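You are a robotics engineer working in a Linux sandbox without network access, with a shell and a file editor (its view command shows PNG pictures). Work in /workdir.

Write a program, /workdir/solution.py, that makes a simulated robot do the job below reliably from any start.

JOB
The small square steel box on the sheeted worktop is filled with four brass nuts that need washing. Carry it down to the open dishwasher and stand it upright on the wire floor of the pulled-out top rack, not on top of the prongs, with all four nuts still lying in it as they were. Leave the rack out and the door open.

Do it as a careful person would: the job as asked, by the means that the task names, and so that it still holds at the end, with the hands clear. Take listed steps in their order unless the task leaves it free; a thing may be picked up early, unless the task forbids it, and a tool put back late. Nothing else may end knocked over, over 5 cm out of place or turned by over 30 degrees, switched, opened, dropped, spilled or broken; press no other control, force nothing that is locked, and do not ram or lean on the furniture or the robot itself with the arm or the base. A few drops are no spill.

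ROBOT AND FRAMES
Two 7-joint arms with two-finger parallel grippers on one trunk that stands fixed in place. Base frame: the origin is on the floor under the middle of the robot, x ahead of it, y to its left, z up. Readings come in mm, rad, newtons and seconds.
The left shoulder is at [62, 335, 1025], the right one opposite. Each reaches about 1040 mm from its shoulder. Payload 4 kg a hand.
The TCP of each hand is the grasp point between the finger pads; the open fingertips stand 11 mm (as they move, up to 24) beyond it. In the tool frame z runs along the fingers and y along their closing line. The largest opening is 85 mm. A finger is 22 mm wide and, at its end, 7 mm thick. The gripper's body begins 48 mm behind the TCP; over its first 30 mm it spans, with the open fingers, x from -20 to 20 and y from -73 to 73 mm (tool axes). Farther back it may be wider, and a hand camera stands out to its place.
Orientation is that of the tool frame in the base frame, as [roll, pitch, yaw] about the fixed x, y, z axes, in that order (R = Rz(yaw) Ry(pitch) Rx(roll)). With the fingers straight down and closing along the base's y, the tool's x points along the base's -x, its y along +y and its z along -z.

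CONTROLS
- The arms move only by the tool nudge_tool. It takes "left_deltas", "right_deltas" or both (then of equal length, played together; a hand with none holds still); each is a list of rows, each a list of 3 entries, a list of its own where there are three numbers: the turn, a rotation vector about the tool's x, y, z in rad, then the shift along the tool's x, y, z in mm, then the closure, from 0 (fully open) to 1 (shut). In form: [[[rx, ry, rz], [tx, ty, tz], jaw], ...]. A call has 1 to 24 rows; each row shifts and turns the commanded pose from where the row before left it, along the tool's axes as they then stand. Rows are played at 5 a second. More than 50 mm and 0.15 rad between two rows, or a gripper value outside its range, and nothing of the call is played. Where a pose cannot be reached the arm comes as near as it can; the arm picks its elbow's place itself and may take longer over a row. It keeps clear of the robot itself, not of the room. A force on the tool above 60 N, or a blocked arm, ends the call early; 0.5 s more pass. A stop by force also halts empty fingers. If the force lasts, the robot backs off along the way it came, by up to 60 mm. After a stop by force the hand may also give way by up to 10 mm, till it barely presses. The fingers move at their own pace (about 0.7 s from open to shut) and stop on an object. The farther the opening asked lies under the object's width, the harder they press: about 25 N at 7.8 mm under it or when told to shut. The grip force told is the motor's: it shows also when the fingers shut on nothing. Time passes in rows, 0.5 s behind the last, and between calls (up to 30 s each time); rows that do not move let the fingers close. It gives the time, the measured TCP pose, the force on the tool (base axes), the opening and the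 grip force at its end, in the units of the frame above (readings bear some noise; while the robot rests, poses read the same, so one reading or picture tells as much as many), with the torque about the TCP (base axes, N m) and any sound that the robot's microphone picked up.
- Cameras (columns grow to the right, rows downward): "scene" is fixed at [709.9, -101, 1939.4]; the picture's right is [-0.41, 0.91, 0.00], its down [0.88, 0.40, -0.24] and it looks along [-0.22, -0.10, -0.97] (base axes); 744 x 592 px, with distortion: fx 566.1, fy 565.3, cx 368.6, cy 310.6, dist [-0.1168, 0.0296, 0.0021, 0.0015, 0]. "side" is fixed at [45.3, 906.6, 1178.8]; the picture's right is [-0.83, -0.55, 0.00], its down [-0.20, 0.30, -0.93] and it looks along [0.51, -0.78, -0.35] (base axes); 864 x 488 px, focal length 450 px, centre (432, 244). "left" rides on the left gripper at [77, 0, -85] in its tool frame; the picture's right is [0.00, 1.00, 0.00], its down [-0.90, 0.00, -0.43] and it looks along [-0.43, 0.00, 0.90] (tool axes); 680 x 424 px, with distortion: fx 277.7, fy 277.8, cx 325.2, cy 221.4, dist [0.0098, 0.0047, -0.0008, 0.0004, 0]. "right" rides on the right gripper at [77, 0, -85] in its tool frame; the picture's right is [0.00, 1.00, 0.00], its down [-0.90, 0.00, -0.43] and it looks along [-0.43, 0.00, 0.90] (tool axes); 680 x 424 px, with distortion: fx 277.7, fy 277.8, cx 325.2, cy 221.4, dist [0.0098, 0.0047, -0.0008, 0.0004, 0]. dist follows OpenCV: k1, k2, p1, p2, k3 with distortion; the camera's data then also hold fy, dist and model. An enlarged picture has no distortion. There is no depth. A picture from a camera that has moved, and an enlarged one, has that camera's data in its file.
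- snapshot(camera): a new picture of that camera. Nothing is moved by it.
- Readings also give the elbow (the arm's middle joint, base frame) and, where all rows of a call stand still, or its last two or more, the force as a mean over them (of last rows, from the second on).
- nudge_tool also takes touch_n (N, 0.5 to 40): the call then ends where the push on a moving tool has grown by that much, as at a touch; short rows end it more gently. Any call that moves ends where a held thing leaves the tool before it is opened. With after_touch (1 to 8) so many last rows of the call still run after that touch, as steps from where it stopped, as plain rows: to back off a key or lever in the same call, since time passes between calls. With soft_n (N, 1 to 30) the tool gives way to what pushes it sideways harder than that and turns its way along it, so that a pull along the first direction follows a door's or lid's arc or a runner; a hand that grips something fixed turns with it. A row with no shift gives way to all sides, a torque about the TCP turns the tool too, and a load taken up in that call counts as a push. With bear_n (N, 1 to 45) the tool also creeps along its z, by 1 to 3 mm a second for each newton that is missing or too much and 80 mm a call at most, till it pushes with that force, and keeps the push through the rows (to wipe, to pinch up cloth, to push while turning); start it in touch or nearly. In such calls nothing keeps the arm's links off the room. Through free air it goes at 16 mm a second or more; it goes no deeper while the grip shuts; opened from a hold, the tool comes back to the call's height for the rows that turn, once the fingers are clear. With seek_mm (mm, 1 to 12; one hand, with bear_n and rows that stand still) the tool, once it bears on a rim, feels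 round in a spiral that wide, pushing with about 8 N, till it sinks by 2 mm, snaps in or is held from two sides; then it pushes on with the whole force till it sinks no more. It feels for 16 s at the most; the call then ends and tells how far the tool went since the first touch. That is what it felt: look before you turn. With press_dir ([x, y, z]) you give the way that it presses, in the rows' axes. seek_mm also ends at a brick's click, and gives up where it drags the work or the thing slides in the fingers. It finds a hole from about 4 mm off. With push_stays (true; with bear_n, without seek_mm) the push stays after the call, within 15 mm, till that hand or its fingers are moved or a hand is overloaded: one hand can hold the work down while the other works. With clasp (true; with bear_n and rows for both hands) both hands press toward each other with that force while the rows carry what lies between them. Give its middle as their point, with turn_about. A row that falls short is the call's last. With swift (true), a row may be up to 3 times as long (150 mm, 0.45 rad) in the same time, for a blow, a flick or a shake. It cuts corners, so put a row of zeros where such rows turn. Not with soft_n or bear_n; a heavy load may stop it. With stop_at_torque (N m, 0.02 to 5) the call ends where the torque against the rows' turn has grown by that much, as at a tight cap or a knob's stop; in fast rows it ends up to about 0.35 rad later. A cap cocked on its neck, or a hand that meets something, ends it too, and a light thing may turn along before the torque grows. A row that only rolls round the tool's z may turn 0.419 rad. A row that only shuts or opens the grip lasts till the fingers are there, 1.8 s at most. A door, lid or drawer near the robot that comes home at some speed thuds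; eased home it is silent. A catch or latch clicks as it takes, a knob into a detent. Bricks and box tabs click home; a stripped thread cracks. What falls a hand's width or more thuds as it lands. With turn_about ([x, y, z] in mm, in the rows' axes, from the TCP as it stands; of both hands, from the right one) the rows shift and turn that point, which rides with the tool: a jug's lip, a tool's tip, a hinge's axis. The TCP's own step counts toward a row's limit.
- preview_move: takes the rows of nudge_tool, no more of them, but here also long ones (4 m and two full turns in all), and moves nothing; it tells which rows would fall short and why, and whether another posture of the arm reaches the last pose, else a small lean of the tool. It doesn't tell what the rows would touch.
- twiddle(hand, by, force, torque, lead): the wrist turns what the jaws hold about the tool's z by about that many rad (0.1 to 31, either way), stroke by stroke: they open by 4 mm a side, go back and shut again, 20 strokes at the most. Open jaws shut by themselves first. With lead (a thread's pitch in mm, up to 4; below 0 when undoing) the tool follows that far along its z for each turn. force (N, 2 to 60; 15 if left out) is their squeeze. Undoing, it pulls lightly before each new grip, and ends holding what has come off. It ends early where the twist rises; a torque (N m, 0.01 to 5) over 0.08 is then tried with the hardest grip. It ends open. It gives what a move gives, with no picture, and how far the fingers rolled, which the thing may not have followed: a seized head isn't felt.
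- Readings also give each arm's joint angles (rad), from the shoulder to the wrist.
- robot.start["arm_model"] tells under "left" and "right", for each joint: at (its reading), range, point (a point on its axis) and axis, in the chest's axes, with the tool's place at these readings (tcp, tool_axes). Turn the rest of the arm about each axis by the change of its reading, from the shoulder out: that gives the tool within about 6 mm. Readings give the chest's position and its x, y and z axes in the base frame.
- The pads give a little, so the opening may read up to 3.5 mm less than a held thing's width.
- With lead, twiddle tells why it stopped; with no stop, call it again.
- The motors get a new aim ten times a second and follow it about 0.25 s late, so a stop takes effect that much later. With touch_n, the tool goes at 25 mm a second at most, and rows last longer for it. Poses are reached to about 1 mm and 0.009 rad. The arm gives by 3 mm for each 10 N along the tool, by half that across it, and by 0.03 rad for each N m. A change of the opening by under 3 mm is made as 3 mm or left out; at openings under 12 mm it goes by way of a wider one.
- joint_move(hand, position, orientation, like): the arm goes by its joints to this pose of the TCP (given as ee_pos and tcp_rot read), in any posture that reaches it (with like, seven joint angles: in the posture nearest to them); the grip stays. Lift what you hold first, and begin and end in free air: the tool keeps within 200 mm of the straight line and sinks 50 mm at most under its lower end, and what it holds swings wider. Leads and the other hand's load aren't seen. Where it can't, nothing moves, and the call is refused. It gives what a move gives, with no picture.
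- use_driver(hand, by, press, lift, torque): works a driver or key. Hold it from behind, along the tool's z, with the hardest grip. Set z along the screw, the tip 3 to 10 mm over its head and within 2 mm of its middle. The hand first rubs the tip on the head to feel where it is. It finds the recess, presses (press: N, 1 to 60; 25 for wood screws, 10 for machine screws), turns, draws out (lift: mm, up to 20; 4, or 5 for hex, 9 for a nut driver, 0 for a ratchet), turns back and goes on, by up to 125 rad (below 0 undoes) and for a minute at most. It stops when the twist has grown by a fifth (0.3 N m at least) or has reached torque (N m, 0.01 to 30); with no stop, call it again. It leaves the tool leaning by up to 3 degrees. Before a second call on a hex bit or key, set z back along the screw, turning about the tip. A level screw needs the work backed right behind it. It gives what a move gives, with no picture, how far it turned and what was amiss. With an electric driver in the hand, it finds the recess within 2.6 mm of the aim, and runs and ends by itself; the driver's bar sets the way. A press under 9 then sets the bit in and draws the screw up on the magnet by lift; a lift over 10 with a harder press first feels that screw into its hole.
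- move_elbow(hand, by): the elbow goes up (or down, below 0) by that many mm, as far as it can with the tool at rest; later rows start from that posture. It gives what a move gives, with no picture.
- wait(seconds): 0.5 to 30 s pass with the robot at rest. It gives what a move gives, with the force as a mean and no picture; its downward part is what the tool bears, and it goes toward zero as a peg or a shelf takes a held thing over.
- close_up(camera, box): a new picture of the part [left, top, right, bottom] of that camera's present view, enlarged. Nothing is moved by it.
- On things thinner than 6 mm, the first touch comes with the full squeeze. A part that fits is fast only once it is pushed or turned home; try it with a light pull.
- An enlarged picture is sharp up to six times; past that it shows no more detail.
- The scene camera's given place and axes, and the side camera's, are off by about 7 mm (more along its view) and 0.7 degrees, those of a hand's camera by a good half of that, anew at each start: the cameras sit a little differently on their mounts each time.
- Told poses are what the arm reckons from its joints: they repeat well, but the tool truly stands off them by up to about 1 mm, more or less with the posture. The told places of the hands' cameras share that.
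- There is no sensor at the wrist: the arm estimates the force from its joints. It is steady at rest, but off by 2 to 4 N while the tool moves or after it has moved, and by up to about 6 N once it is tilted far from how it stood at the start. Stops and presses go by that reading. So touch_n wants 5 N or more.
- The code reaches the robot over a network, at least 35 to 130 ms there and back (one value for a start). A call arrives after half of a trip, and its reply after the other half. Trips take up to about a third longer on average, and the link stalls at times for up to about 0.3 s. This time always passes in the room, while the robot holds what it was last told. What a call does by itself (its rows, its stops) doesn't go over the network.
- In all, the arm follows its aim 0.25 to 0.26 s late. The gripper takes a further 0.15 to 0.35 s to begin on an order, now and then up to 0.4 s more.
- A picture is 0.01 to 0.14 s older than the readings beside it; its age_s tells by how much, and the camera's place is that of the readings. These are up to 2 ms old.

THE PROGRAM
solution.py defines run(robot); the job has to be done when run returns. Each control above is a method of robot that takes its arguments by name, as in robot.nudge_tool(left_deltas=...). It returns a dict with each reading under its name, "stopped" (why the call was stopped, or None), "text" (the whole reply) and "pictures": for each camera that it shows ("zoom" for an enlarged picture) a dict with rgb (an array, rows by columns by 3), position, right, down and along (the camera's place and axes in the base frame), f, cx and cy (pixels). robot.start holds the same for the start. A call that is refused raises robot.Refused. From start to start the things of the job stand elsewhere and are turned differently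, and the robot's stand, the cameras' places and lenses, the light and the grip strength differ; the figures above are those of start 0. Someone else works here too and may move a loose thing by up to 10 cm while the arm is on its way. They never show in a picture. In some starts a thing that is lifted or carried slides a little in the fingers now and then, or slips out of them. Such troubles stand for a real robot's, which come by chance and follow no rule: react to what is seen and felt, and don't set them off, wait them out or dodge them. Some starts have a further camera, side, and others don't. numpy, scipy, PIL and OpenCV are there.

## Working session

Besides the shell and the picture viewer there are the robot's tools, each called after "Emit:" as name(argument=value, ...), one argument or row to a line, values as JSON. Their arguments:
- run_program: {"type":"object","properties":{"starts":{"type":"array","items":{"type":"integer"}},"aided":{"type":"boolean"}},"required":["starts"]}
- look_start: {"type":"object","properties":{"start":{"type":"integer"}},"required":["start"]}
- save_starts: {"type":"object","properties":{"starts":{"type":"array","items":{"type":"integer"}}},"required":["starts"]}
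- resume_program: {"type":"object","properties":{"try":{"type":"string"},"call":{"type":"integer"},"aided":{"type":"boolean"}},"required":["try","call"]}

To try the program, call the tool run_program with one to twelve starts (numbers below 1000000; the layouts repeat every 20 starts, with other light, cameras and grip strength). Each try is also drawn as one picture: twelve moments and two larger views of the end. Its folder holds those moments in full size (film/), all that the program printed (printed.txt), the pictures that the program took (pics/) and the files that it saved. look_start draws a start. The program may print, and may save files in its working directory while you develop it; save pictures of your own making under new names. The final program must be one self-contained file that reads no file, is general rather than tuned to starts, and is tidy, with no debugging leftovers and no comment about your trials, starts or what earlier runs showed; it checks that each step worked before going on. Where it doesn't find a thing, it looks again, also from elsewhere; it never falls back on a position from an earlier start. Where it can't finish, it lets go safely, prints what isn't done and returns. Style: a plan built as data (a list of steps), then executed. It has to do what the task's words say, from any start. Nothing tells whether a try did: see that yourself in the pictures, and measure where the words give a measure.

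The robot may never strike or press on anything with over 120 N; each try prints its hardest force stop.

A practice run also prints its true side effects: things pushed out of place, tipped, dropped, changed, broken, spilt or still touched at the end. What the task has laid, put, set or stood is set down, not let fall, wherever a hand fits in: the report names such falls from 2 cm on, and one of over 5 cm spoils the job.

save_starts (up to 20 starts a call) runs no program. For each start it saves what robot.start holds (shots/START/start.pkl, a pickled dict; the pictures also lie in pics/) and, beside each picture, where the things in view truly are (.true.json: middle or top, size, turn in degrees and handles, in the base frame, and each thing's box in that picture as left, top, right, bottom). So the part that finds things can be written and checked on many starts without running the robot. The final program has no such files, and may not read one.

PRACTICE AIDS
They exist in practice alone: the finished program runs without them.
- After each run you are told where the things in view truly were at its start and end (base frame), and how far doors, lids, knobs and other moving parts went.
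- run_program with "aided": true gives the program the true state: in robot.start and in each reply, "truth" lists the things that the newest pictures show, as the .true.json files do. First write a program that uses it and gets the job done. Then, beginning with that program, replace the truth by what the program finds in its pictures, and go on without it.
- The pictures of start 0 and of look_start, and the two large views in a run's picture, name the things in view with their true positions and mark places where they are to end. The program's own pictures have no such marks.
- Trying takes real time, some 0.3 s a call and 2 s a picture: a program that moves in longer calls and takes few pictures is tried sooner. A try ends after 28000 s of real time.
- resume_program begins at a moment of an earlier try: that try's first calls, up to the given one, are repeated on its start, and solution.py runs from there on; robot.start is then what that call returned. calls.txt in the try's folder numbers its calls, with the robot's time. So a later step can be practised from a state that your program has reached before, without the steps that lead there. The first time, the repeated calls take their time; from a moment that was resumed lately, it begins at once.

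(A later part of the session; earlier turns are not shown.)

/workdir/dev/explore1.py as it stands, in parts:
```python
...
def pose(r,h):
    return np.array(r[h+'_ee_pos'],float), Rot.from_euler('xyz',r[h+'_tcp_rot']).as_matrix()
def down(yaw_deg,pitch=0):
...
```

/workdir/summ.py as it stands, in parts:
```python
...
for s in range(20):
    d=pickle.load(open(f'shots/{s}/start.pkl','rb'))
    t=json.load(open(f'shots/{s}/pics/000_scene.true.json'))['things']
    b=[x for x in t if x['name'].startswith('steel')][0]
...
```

View /workdir/runs/002_start0/film.png

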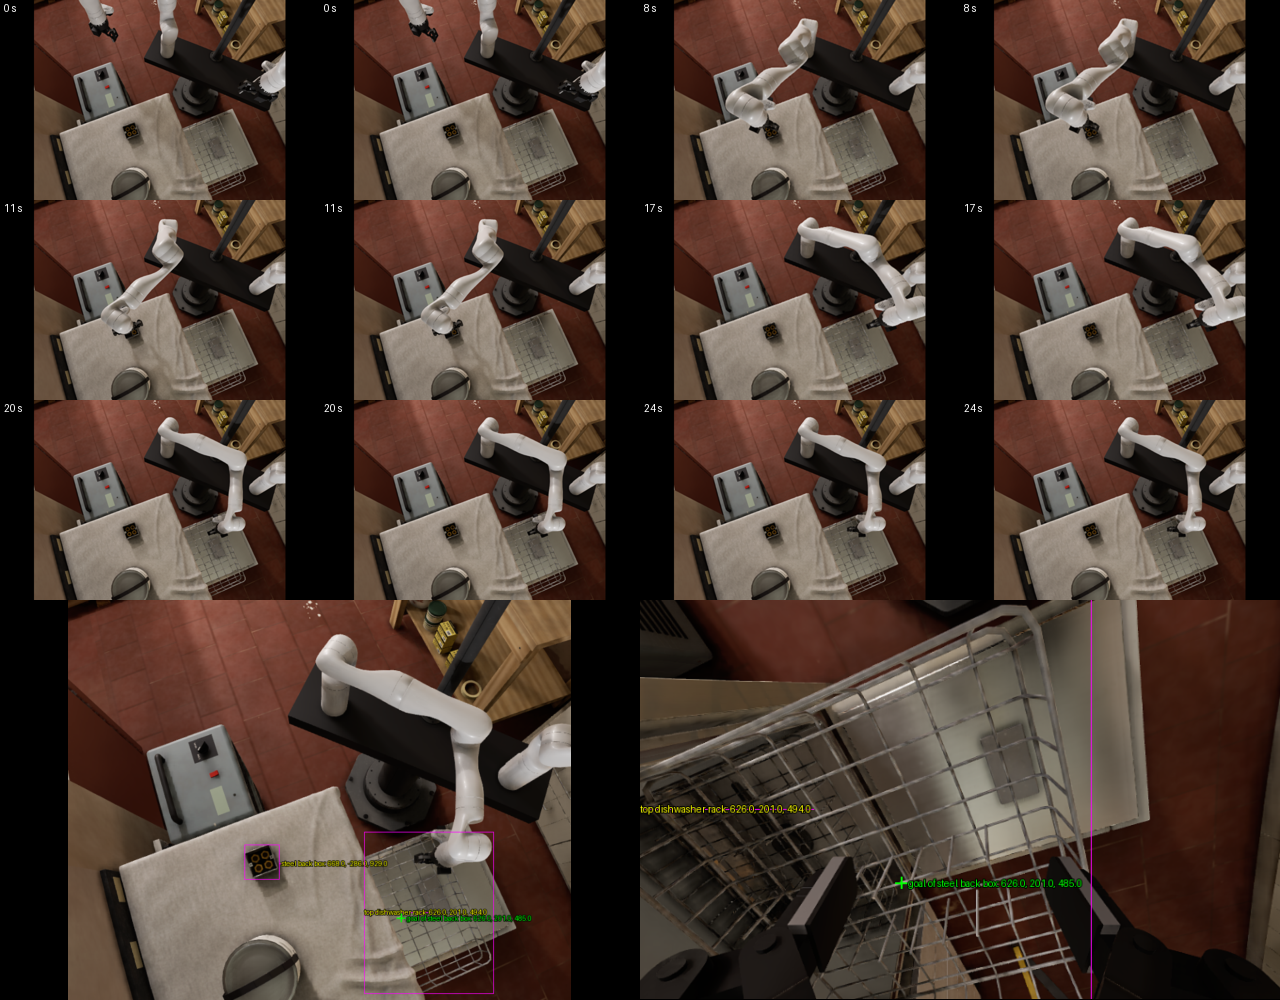

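```bash
cd /workdir; python3 - <<'E'
import cv2, numpy as np
d='runs/002_start0/pics/'
ims=[cv2.imread(d+n+'.png') for n in ['005_right','007_right','009_right','015_right','017_right','019_right']]
ims=[cv2.resize(i,None,fx=1.4,fy=1.4,interpolation=cv2.INTER_CUBIC) for i in ims]
cv2.imwrite('pics/a.png',np.vstack([np.hstack(ims[i:i+2]) for i in (0,2,4)]))
ims=[cv2.imread(d+n+'.png') for n in ['010_side','020_side']]
cv2.imwrite('pics/b.png',cv2.resize(np.vstack(ims),None,fx=1.6,fy=1.6,interpolation=cv2.INTER_CUBIC))
E
```

```text
(no output)
```

View /workdir/pics/a.png

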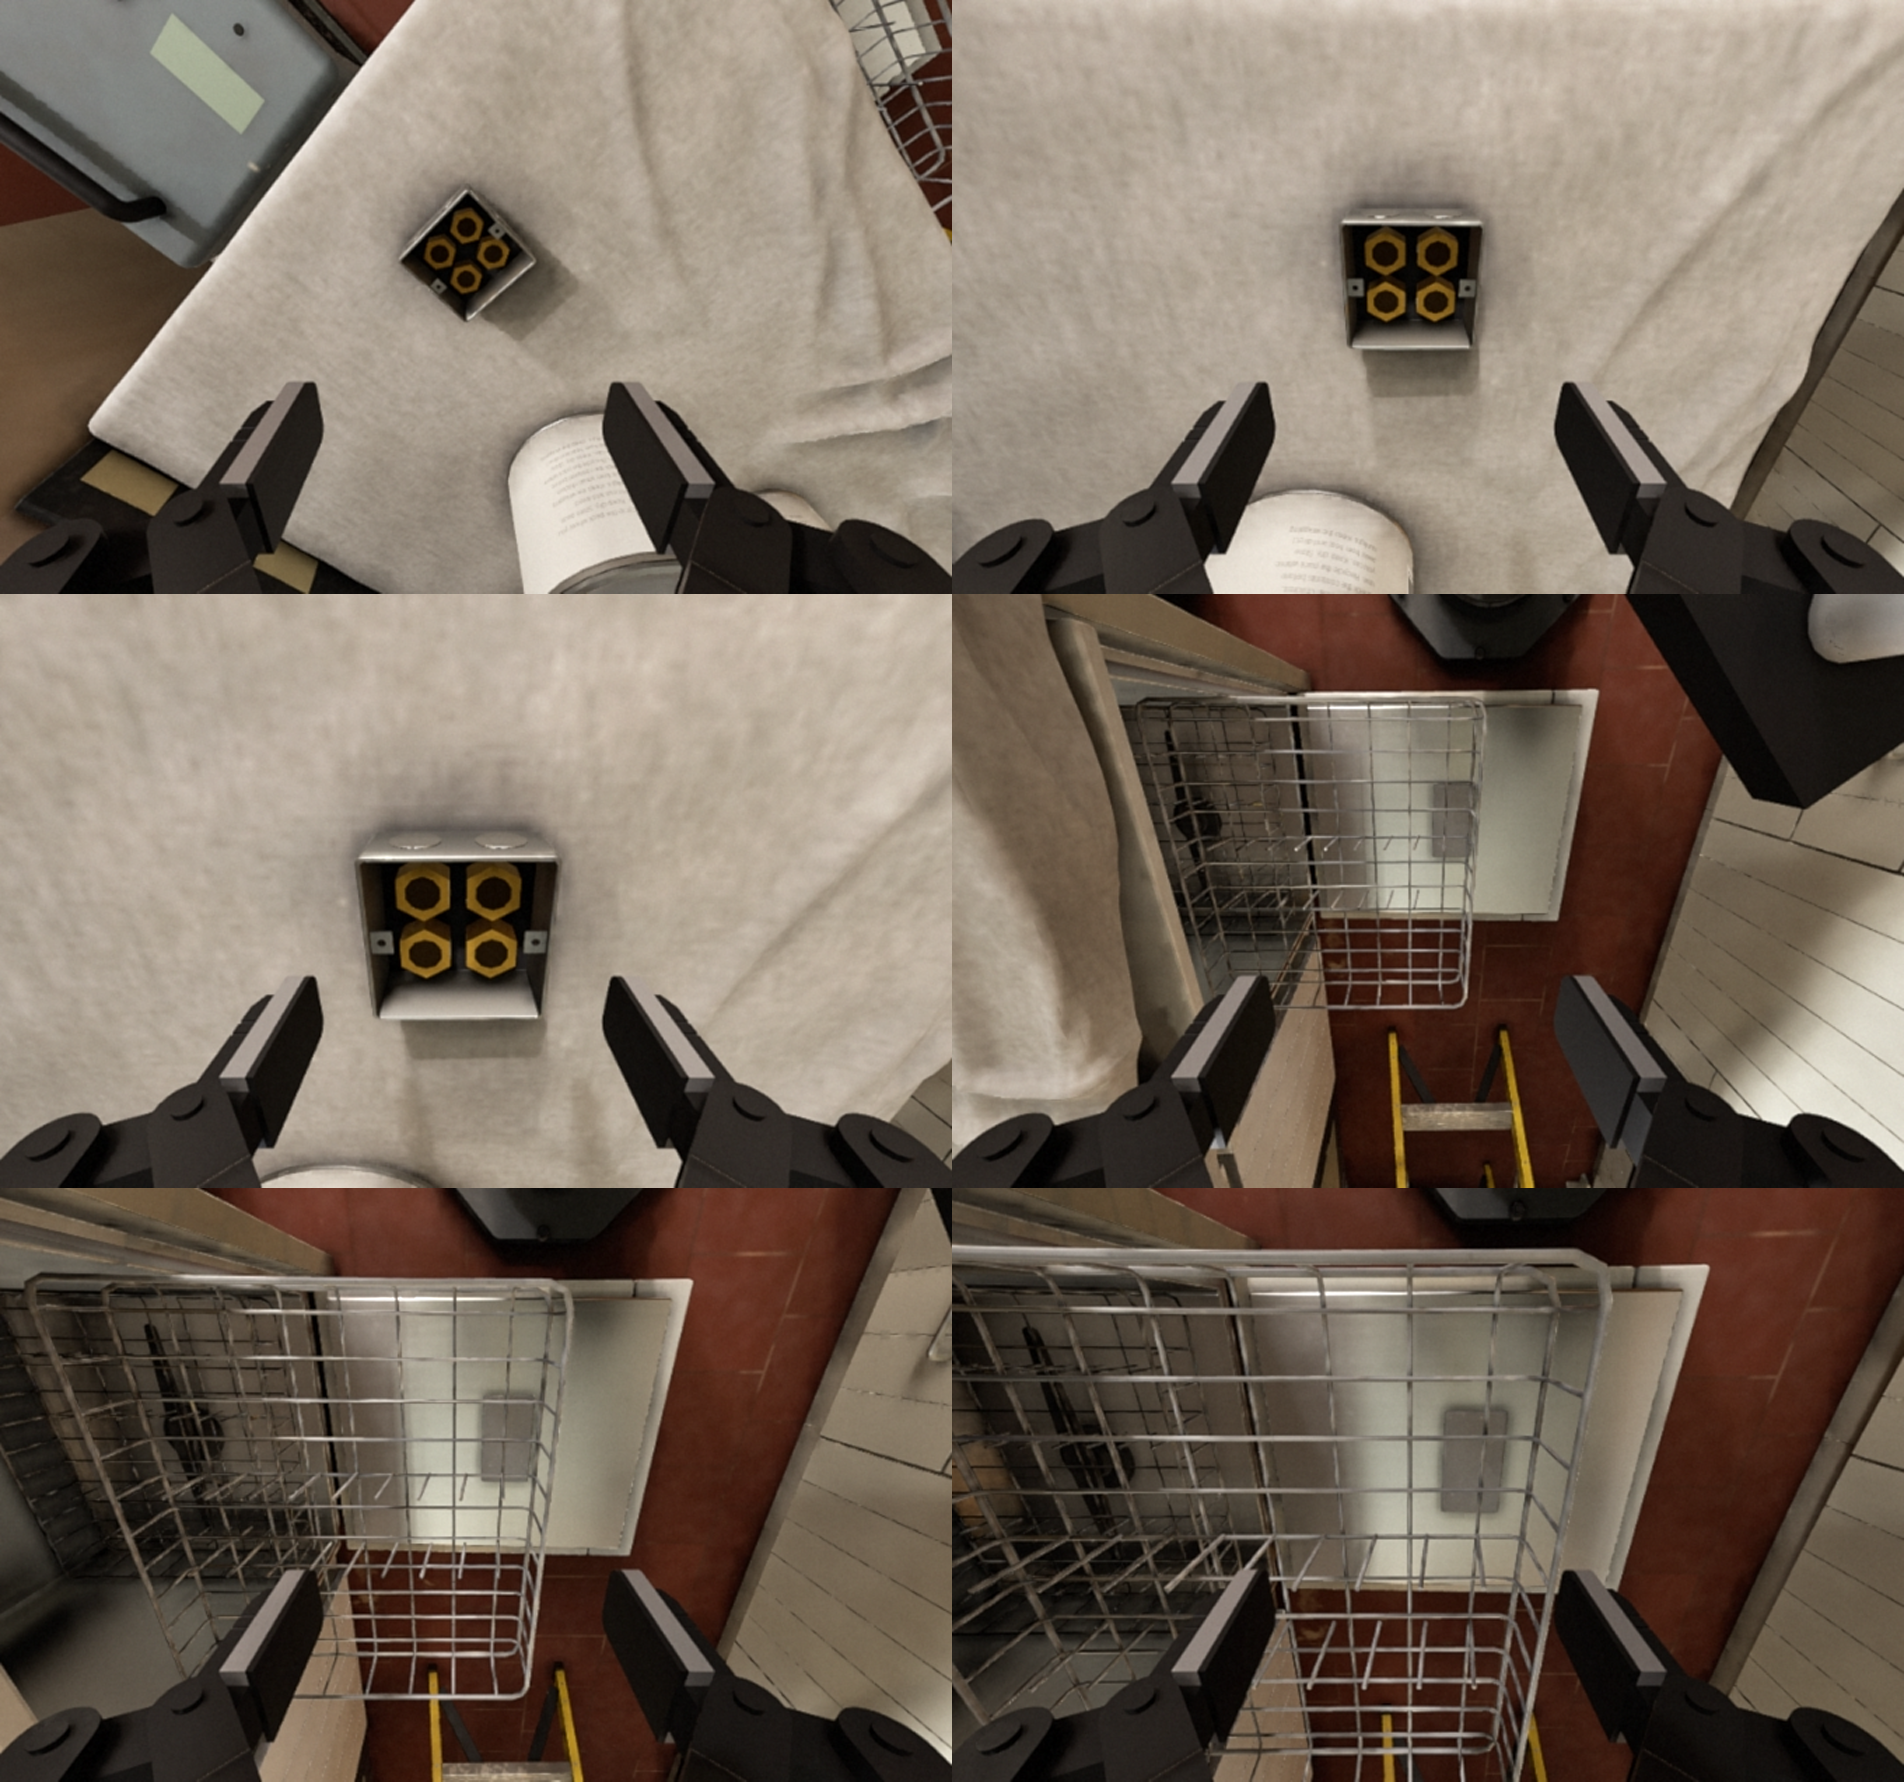

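View /workdir/pics/b.png

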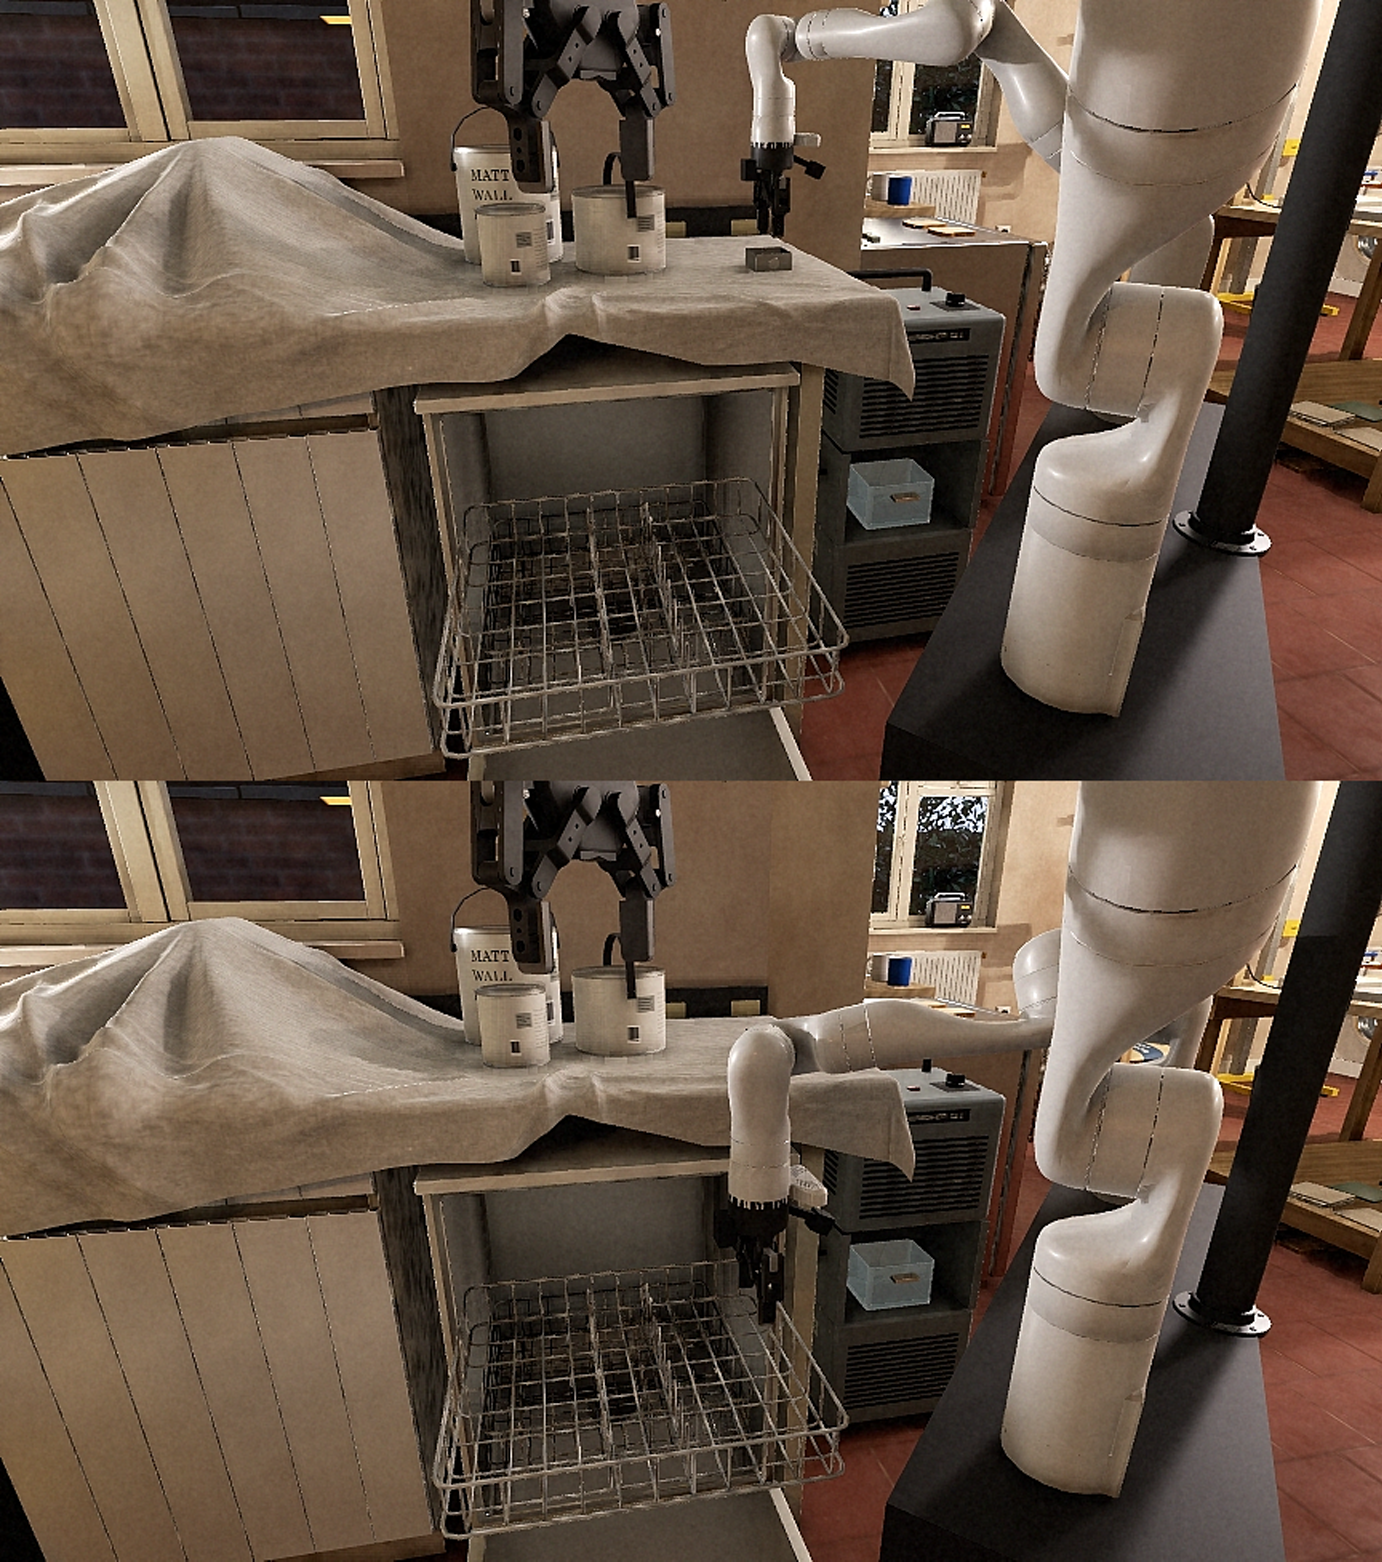

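```bash
cd /workdir; cat > dev/cam.py <<'E'
import numpy as np, cv2, json
def load(path):
    p=json.load(open(path+'.json')); p['rgb']=cv2.imread(path+'.png')[:,:,::-1].copy()
    for k in ('position','right','down','along'): p[k]=np.array(p[k],float)
    return p
def project(p,X):
    d=np.asarray(X,float)-p['position']
    z=d@p['along']; x=d@p['right']/z; y=d@p['down']/z
    k=p.get('dist')
    if k is not None:
        r2=x*x+y*y; g=1+k[0]*r2+k[1]*r2**2+k[4]*r2**3
        x,y=x*g+2*k[2]*x*y+k[3]*(r2+2*x*x), y*g+k[2]*(r2+2*y*y)+2*k[3]*x*y
    return np.stack([p['f']*x+p['cx'],p.get('fy',p['f'])*y+p['cy']],-1)
def rect(p,c,a,b,ra,rb,s):
    A,B=np.meshgrid(np.arange(ra[0],ra[1],s),np.arange(rb[0],rb[1],s))
    X=c+A[...,None]*a+B[...,None]*b
    m=project(p,X).astype(np.float32)
    return cv2.remap(p['rgb'],m[...,0],m[...,1],cv2.INTER_CUBIC)
E
python3 - <<'E'
import sys; sys.path.insert(0,'dev')
from cam import *
u=np.array([1,1,0])/2**.5; v=np.array([-1,1,0])/2**.5
c=np.array([626,201,485.])
out=[]
for n in ['017_right','019_right']:
    p=load('runs/002_start0/pics/'+n)
    im=rect(p,c,v,u,(-300,300),(-300,300),0.6)[:,:,::-1].copy()
    for t in range(-250,251,50):
        k=int((t+300)/0.6)
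        cv2.line(im,(k,0),(k,15),(0,255,255)); cv2.line(im,(0,k),(15,k),(0,255,255)); cv2.putText(im,str(t),(k-12,30),0,0.45,(0,255,255)); cv2.putText(im,str(t),(18,k+4),0,0.45,(0,255,255))
    out.append(im)
cv2.imwrite('pics/a.png',np.hstack(out))
E
```

```text
(no output)
```

View /workdir/pics/a.png

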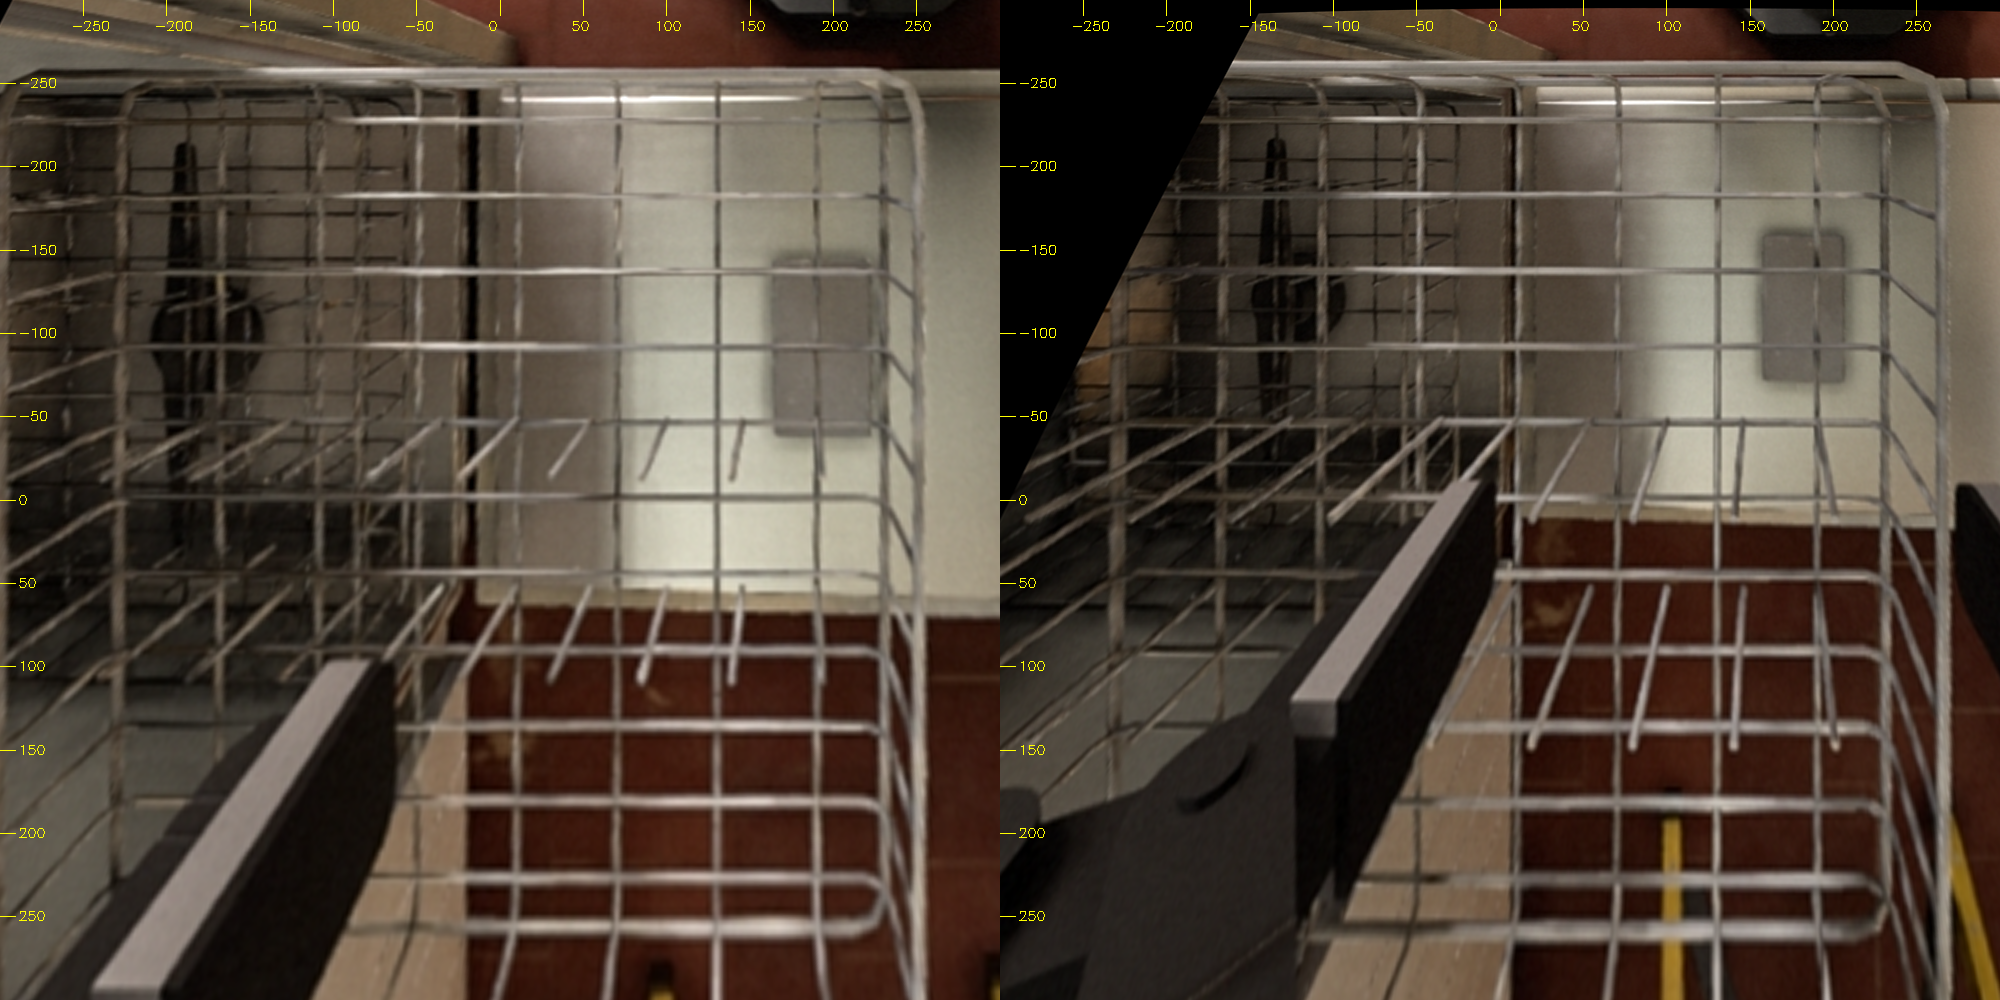

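```bash
cd /workdir; python3 - <<'E'
import sys; sys.path.insert(0,'dev')
from cam import *
import pickle
from scipy.spatial.transform import Rotation as Rot
for s in range(20):
    d=pickle.load(open(f'shots/{s}/start.pkl','rb'))
    o=[]
    for h in ('left','right'):
        R=Rot.from_euler('xyz',d[h+'_tcp_rot']).as_matrix(); p=d['pictures'][h]
        o+=[np.round(R.T@(p['position']-d[h+'_ee_pos']),1),np.round(R.T@p['along'],3),p['f'],p['cx'],p['cy']]
    print(s,*o, d['pictures']['scene']['f'])
u=np.array([1,1,0])/2**.5; v=np.array([-1,1,0])/2**.5
out=[]
for s,c in ((0,[626,201,912.]),(5,[591,236,912.])):
    p=load(f'shots/{s}/pics/000_scene')
    im=rect(p,np.array(c),v,u,(-700,200),(-600,300),1)[:,:,::-1].copy()
    for t in range(-700,301,50):
        k=t+700; cv2.line(im,(k,0),(k,15),(0,255,255)); cv2.putText(im,str(t),(k-12,30),0,0.4,(0,255,255))
        k=t+600; cv2.line(im,(0,k),(15,k),(0,255,255));  cv2.putText(im,str(t),(18,k+4),0,0.45,(0,255,255))
    out.append(im)
cv2.imwrite('pics/a.png',np.hstack(out))
E
```

```text
0 [ 77.6  -0.1 -84.7] [-0.429  0.001  0.903] 277.7 325.2 221.4 [ 77.   -0.3 -84.4] [-0.428 -0.     0.904] 277.7 325.2 221.4 566.1
1 [ 76.7   0.7 -84.4] [-0.431 -0.003  0.902] 277.7 325.2 221.4 [ 77.5   0.4 -84. ] [-0.43  -0.003  0.903] 277.7 325.2 221.4 630.9
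2 [ 76.6  -0.6 -84.5] [-0.429  0.     0.903] 277.7 325.2 221.4 [ 76.2   0.1 -84.1] [-0.428  0.002  0.904] 277.7 325.2 221.4 571.8
3 [ 77.2  -0.7 -84.6] [-0.431 -0.     0.903] 277.7 325.2 221.4 [ 76.2   0.  -84. ] [-0.432 -0.     0.902] 277.7 325.2 221.4 589.0
4 [ 76.4  -0.8 -84.4] [-0.431  0.001  0.902] 277.7 325.2 221.4 [ 76.6   0.4 -84.1] [-0.43   0.002  0.903] 277.7 325.2 221.4 567.5
5 [ 76.    0.1 -84.5] [-0.43   0.002  0.903] 277.7 325.2 221.4 [ 77.1   0.6 -84.2] [-0.43   0.001  0.903] 277.7 325.2 221.4 690.3
6 [ 76.6   0.7 -84.4] [-0.429  0.001  0.904] 277.7 325.2 221.4 [ 76.9   0.1 -84.1] [-0.429 -0.     0.903] 277.7 325.2 221.4 614.3
7 [ 76.6   1.1 -84.4] [-0.43  -0.     0.903] 277.7 325.2 221.4 [ 77.1  -0.  -84.1] [-0.43   0.     0.903] 277.7 325.2 221.4 539.7
8 [ 77.4  -0.8 -84.5] [-0.43   0.     0.903] 277.7 325.2 221.4 [ 76.6  -0.2 -83.8] [-0.43  -0.001  0.903] 277.7 325.2 221.4 567.1
9 [ 77.2  -1.  -84.5] [-0.43  -0.     0.903] 277.7 325.2 221.4 [ 76.5   0.1 -84.1] [-0.43   0.     0.903] 277.7 325.2 221.4 517.7
10 [ 77.3  -0.6 -84.6] [-0.43   0.     0.903] 277.7 325.2 221.4 [ 76.2  -0.5 -84. ] [-0.431  0.001  0.902] 277.7 325.2 221.4 612.5
11 [ 77.8   0.1 -84.4] [-0.432  0.001  0.902] 277.7 325.2 221.4 [ 76.9  -0.5 -84. ] [-0.432  0.001  0.902] 277.7 325.2 221.4 645.0
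12 [ 77.6  -0.5 -84.8] [-0.431  0.     0.902] 277.7 325.2 221.4 [ 77.5  -0.4 -83.8] [-0.43   0.001  0.903] 277.7 325.2 221.4 585.6
13 [ 76.7   0.5 -84.7] [-0.428 -0.001  0.904] 277.7 325.2 221.4 [ 77.6   0.  -84.4] [-0.429  0.     0.903] 277.7 325.2 221.4 736.4
14 [ 76.6   0.7 -84.7] [-0.43  -0.002  0.903] 277.7 325.2 221.4 [ 77.2   0.1 -84.1] [-0.431 -0.002  0.902] 277.7 325.2 221.4 736.4
15 [ 76.6  -0.7 -84.3] [-0.432 -0.001  0.902] 277.7 325.2 221.4 [ 76.1   0.1 -83.6] [-0.431 -0.     0.903] 277.7 325.2 221.4 665.6
16 [ 76.1   0.1 -84.7] [-0.429 -0.001  0.903] 277.7 325.2 221.4 [ 77.    0.2 -83.7] [-0.431 -0.002  0.902] 277.7 325.2 221.4 686.9
17 [ 77.1   1.1 -84.5] [-0.43  -0.002  0.903] 277.7 325.2 221.4 [ 77.6  -0.3 -83.7] [-0.43  -0.001  0.903] 277.7 325.2 221.4 611.9
18 [ 76.3   0.9 -84.7] [-0.43  -0.     0.903] 277.7 325.2 221.4 [ 77.3  -0.1 -84.2] [-0.43   0.002  0.903] 277.7 325.2 221.4 555.6
19 [ 76.7  -0.7 -84.5] [-0.43   0.002  0.903] 277.7 325.2 221.4 [ 76.5  -0.2 -84.1] [-0.43   0.003  0.903] 277.7 325.2 221.4 565.4
```

View /workdir/pics/a.png

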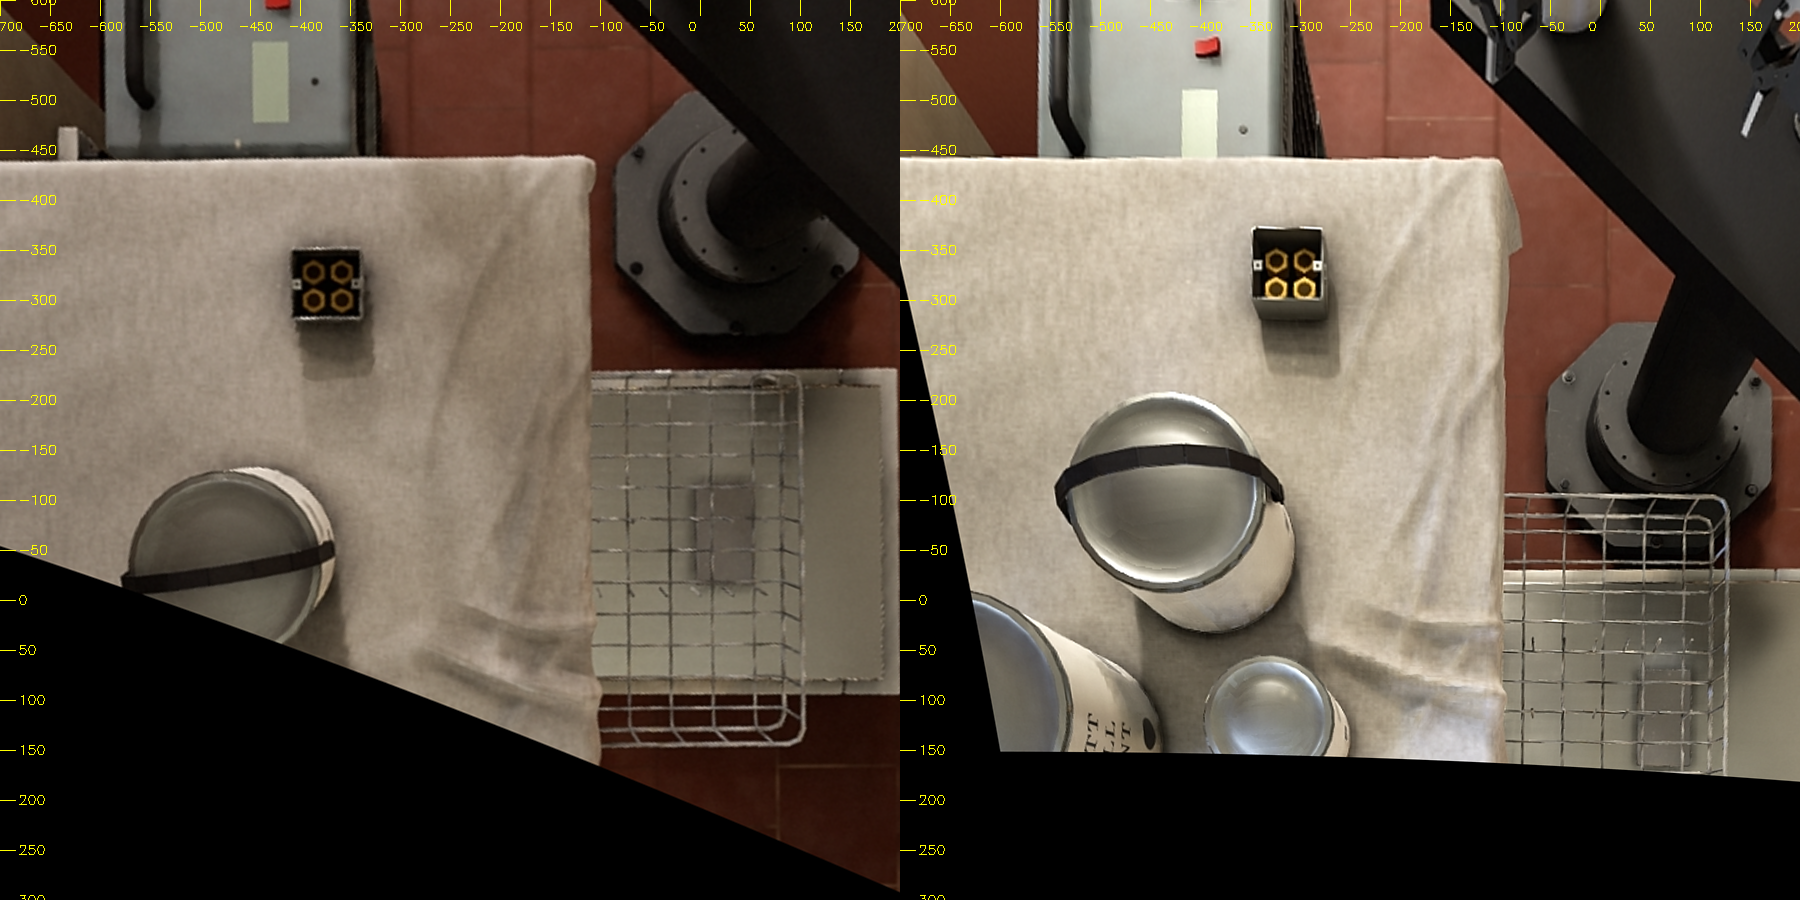

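```bash
cd /workdir; cat > dev/aided1.py <<'E'
import numpy as np, pickle
from scipy.spatial.transform import Rotation as Rot

def pose(r,h):
    return np.array(r[h+'_ee_pos'],float), Rot.from_euler('xyz',r[h+'_tcp_rot']).as_matrix()
def down(yaw_deg,pitch=0):
    return (Rot.from_euler('z',yaw_deg,degrees=True)*Rot.from_euler('x',np.pi)*Rot.from_euler('y',pitch,degrees=True)).as_matrix()
def rows(p0,R0,p1,R1,jaw,step=40,turn=0.12):
    rv=Rot.from_matrix(R0.T@R1).as_rotvec()
    n=max(2,int(np.ceil(1.35*max(np.linalg.norm(p1-p0)/step,np.linalg.norm(rv)/turn))))
    w=np.minimum(1,np.minimum(np.arange(n)+1,n-np.arange(n))/(0.25*n+1)); w=w/w.sum()
    out=[];R=R0
    for k in w:
        out.append([(rv*k).tolist(),(R.T@(p1-p0)*k).tolist(),jaw])
        R=R@Rot.from_rotvec(rv*k).as_matrix()
    return out
def run(robot):
    st={'r':robot.start}
    log=[]
    def rec(tag,r):
        st['r']=r
        log.append((tag,r))
        print(tag,'t',r['time_s'],r['stopped'],'pos',r['right_ee_pos'],'open',r['right_opening'],r['right_gripper_force'],'F',r['right_contact_force'],'q',r['right_joint angles'],r['right_elbow'],[l for l in r['text'].split('\n') if not l.startswith(('left_','right_','time_s','chest','right joints','left joints'))])
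        return r
    def go(tag,h,p,R,jaw=0,step=40,**kw):
        p0,R0=pose(st['r'],h)
        rs=rows(p0,R0,np.array(p,float),R,jaw,step)
        for i in range(0,len(rs),24):
            r=rec(tag,robot.nudge_tool(**{h+'_deltas':rs[i:i+24]},**kw))
            if r['stopped']: break
        p2,R2=pose(r,h)
        if np.linalg.norm(p2-p)>2.5: print('   ERR',np.round(p2-p,1),np.round(Rot.from_matrix(R.T@R2).as_rotvec(),3))
    def snap(tag,c='right'):
        r=robot.snapshot(camera=c); log.append((tag,r)); st['r']=r
        for t in r['truth']:
            if t['name'].startswith('steel'): print('   truth',tag,t['centre'],t['yaw'],t['tilt'])
        return {t['name']:t for t in r['truth']}
    T={t['name']:t for t in robot.start['truth']}
    b=np.array(T['steel back box']['centre']); k=np.array(T['top dishwasher rack floor']['top'])
    u=np.array([1,1,0])/2**.5; v=np.array([-1,1,0])/2**.5; z=np.array([0,0,1.])
    go('park','left',[330,580,1150],down(225))
    snap('left_park','left')
    q=k-159*u+100*v
    w=k-230*u+100*v; w[2]=980
    p0=pose(st['r'],'right')[0]
    go('via','right',[350,-100,1080],down(250))
    go('w','right',w,down(315))
    snap('rack_high'); snap('scene2','scene')
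    go('rack1','right',q+335*z,down(315)); snap('rack1')
    go('rack2','right',q+180*z,down(315)); snap('rack2')
    go('w','right',w+30*z,down(290))
    go('box1','right',b+120*z,down(225)); t=snap('box1')['steel back box']
    for _ in range(3):
        b=np.array(t['centre']); yaw=(t['yaw']-200)%90+200
        go('box2','right',b+60*z,down(yaw)); t=snap('box2')['steel back box']
        if np.linalg.norm(np.array(t['centre'])-b)<2: break
    g=b+5*z
    go('grasp','right',g,down(yaw),step=12); snap('box3')
    rec('close',robot.nudge_tool(right_deltas=[[[0,0,0],[0,0,0],0.32]]*3)); 
    rec('close2',robot.nudge_tool(right_deltas=[[[0,0,0],[0,0,0],1]]*2)); snap('held0')
    go('lift','right',g+45*z,down(yaw),1,step=12); snap('held1')
    go('carry','right',w,down(315),1,step=35); snap('held2')
    go('carry2','right',q+140*z,down(315),1,step=35); snap('held3')
    go('lower','right',q+32*z,down(315),1,step=20); snap('held4')
    rec('touch',robot.nudge_tool(right_deltas=[[[0,0,0],[0,0,1],1]]*20,touch_n=6)); snap('held5')
    rec('wait',robot.wait(seconds=0.5))
    rec('open',robot.nudge_tool(right_deltas=[[[0,0,0],[0,0,0],0]]*3)); snap('free0')
    if 'side' in robot.start['pictures']: snap('side','side')
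    p=pose(st['r'],'right')[0]
    go('up','right',p+110*z,down(315),0,step=20); snap('free1')
    go('up','right',q+300*z,down(315),0); snap('free2')
    pickle.dump([('start',robot.start)]+log,open('log.pkl','wb'))
E
cp dev/aided1.py solution.py
```

```text
(no output)
```

Emit:
run_program(
  starts=[0,3,10,19],
  aided=true,
)

```text
start 0: the program crashed; ended at 6 s after 2 calls; force stops 0; side effects: none; picture: runs/003_start0/film.png
truly, at the start (base frame, mm): steel back box middle [668.0, -286.0, 929.0], turned -45.0 degrees; top dishwasher rack floor top [626.0, 201.0, 485.0], turned -135.0 degrees; dehumidifier fan dial middle [410.0, -650.0, 811.0], turned to 0.0 degrees (shut 0.0, open 90.0); dehumidifier power switch middle [474.0, -573.0, 803.0], turned to -12.0 degrees (shut -12.0, open 12.0)
truly, at the end (base frame, mm): steel back box middle [668.0, -286.0, 929.0], turned -45.0 degrees; top dishwasher rack floor top [626.0, 201.0, 485.0], turned -135.0 degrees; dehumidifier fan dial middle [410.0, -650.0, 811.0], turned to 0.0 degrees (shut 0.0, open 90.0); dehumidifier power switch middle [474.0, -573.0, 803.0], turned to -12.0 degrees (shut -12.0, open 12.0)
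truly, parts that move: dehumidifier fan dial turns from 0 (shut) to 90 (open) degrees: 0 at the start, 0 to 0 on the way, 0 at the end; dehumidifier power switch turns from -12 (shut) to 12 (open) degrees: -12 at the start, -12 to -12 on the way, -12 at the end
park t 6.0 None pos [294.4, -586.4, 1103.2] open 85.1 0.2 F [-0.5, -0.3, 0.3] q [-0.897, 0.084, -0.07, 1.588, 0.005, 1.47, -2.314] [77.1, -360.0, 1443.9] []
   truth left_park [668.0, -286.0, 929.0] -45.0 0
Traceback (most recent call last):
  File "solution.py", line 45, in run
    p0=pose(st['r'],'right')[0]
       ~~~~^^^^^^^^^^^^^^^^^
  File "solution.py", line 5, in pose
    return np.array(r[h+'_ee_pos'],float), Rot.from_euler('xyz',r[h+'_tcp_rot']).as_matrix()
                    ~^^^^^^^^^^^^^
KeyError: 'right_ee_pos'

start 3: the program crashed; ended at 6 s after 2 calls; force stops 0; side effects: none; picture: runs/003_start3/film.png
truly, at the start (base frame, mm): steel back box middle [665.0, -212.0, 929.0], turned -45.0 degrees; top dishwasher rack floor top [626.0, 272.0, 485.0], turned -135.0 degrees; dehumidifier fan dial middle [410.0, -580.0, 811.0], turned to 0.0 degrees (shut 0.0, open 90.0); dehumidifier power switch middle [474.0, -502.0, 803.0], turned to -12.0 degrees (shut -12.0, open 12.0)
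truly, at the end (base frame, mm): steel back box middle [665.0, -212.0, 929.0], turned -45.0 degrees; top dishwasher rack floor top [626.0, 272.0, 485.0], turned -135.0 degrees; dehumidifier fan dial middle [410.0, -580.0, 811.0], turned to 0.0 degrees (shut 0.0, open 90.0); dehumidifier power switch middle [474.0, -502.0, 803.0], turned to -12.0 degrees (shut -12.0, open 12.0)
truly, parts that move: dehumidifier fan dial turns from 0 (shut) to 90 (open) degrees: 0 at the start, 0 to 0 on the way, 0 at the end; dehumidifier power switch turns from -12 (shut) to 12 (open) degrees: -12 at the start, -12 to -12 on the way, -12 at the end
park t 5.5 None pos [323.0, -559.1, 1103.2] open 85.3 0.0 F [0.2, 0.5, 0.5] q [-0.585, 0.082, 0.148, 1.59, -0.012, 1.471, -2.407] [85.9, -354.0, 1444.2] []
   truth left_park [665.0, -212.0, 929.0] -45.0 0
Traceback (most recent call last):
  File "solution.py", line 45, in run
    p0=pose(st['r'],'right')[0]
       ~~~~^^^^^^^^^^^^^^^^^
  File "solution.py", line 5, in pose
    return np.array(r[h+'_ee_pos'],float), Rot.from_euler('xyz',r[h+'_tcp_rot']).as_matrix()
                    ~^^^^^^^^^^^^^
KeyError: 'right_ee_pos'

start 10: the program crashed; ended at 3 s after 2 calls; force stops 0; side effects: none; picture: runs/003_start10/film.png
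truly, at the start (base frame, mm): steel back box middle [513.0, -201.0, 929.0], turned -45.0 degrees; top dishwasher rack floor top [520.0, 236.0, 485.0], turned -135.0 degrees; brass cap nut middle [493.0, -201.0, 923.0], turned -45.0 degrees; brass cap nut middle [513.0, -182.0, 923.0], turned -45.0 degrees; brass cap nut middle [513.0, -221.0, 923.0], turned -45.0 degrees; brass cap nut middle [533.0, -201.0, 923.0], turned -45.0 degrees; paint tin handle middle [757.0, -70.0, 1081.0], turned to -0.0 degrees (shut -100.0, open 100.0); paint tin middle [757.0, -70.0, 984.0], turned -37.0 degrees
truly, at the end (base frame, mm): steel back box middle [513.0, -201.0, 929.0], turned -45.0 degrees; top dishwasher rack floor top [520.0, 236.0, 485.0], turned -135.0 degrees; brass cap nut middle [493.0, -201.0, 923.0], turned -45.0 degrees; brass cap nut middle [513.0, -182.0, 923.0], turned -45.0 degrees; brass cap nut middle [513.0, -221.0, 923.0], turned -45.0 degrees; brass cap nut middle [533.0, -201.0, 923.0], turned -45.0 degrees; paint tin handle middle [757.0, -70.0, 1081.0], turned to -0.0 degrees (shut -100.0, open 100.0); paint tin middle [757.0, -70.0, 984.0], turned -37.0 degrees
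truly, parts that move: paint tin handle turns from -100 (shut) to 100 (open) degrees: -0 at the start, -0 to -0 on the way, -0 at the end
park t 3.3 None pos [417.8, -191.7, 1103.1] open 85.3 0.0 F [0.7, -0.4, -0.1] q [-0.394, 0.309, -1.044, 1.466, 0.267, 1.518, 2.501] [170.0, -385.0, 1427.1] []
   truth left_park [513.0, -201.0, 929.0] -45.0 0
Traceback (most recent call last):
  File "solution.py", line 45, in run
    p0=pose(st['r'],'right')[0]
       ~~~~^^^^^^^^^^^^^^^^^
  File "solution.py", line 5, in pose
    return np.array(r[h+'_ee_pos'],float), Rot.from_euler('xyz',r[h+'_tcp_rot']).as_matrix()
                    ~^^^^^^^^^^^^^
KeyError: 'right_ee_pos'

start 19: the program crashed; ended at 6 s after 2 calls; force stops 0; side effects: none; picture: runs/003_start19/film.png
truly, at the start (base frame, mm): steel back box middle [683.0, -230.0, 929.0], turned -45.0 degrees; top dishwasher rack floor top [662.0, 236.0, 485.0], turned -135.0 degrees; dehumidifier fan dial middle [446.0, -615.0, 811.0], turned to 0.0 degrees (shut 0.0, open 90.0); dehumidifier power switch middle [510.0, -538.0, 803.0], turned to -12.0 degrees (shut -12.0, open 12.0)
truly, at the end (base frame, mm): steel back box middle [683.0, -230.0, 929.0], turned -45.0 degrees; top dishwasher rack floor top [662.0, 236.0, 485.0], turned -135.0 degrees; dehumidifier fan dial middle [446.0, -615.0, 811.0], turned to 0.0 degrees (shut 0.0, open 90.0); dehumidifier power switch middle [510.0, -538.0, 803.0], turned to -12.0 degrees (shut -12.0, open 12.0)
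truly, parts that move: dehumidifier fan dial turns from 0 (shut) to 90 (open) degrees: 0 at the start, 0 to 0 on the way, 0 at the end; dehumidifier power switch turns from -12 (shut) to 12 (open) degrees: -12 at the start, -12 to -12 on the way, -12 at the end
park t 5.6 None pos [312.7, -569.4, 1103.2] open 85.1 0.0 F [-0.7, -0.3, -0.7] q [-0.707, 0.082, 0.061, 1.588, -0.005, 1.471, -2.372] [83.0, -356.9, 1444.0] []
   truth left_park [683.0, -230.0, 929.0] -45.0 0
Traceback (most recent call last):
  File "solution.py", line 45, in run
    p0=pose(st['r'],'right')[0]
       ~~~~^^^^^^^^^^^^^^^^^
  File "solution.py", line 5, in pose
    return np.array(r[h+'_ee_pos'],float), Rot.from_euler('xyz',r[h+'_tcp_rot']).as_matrix()
                    ~^^^^^^^^^^^^^
KeyError: 'right_ee_pos'
```

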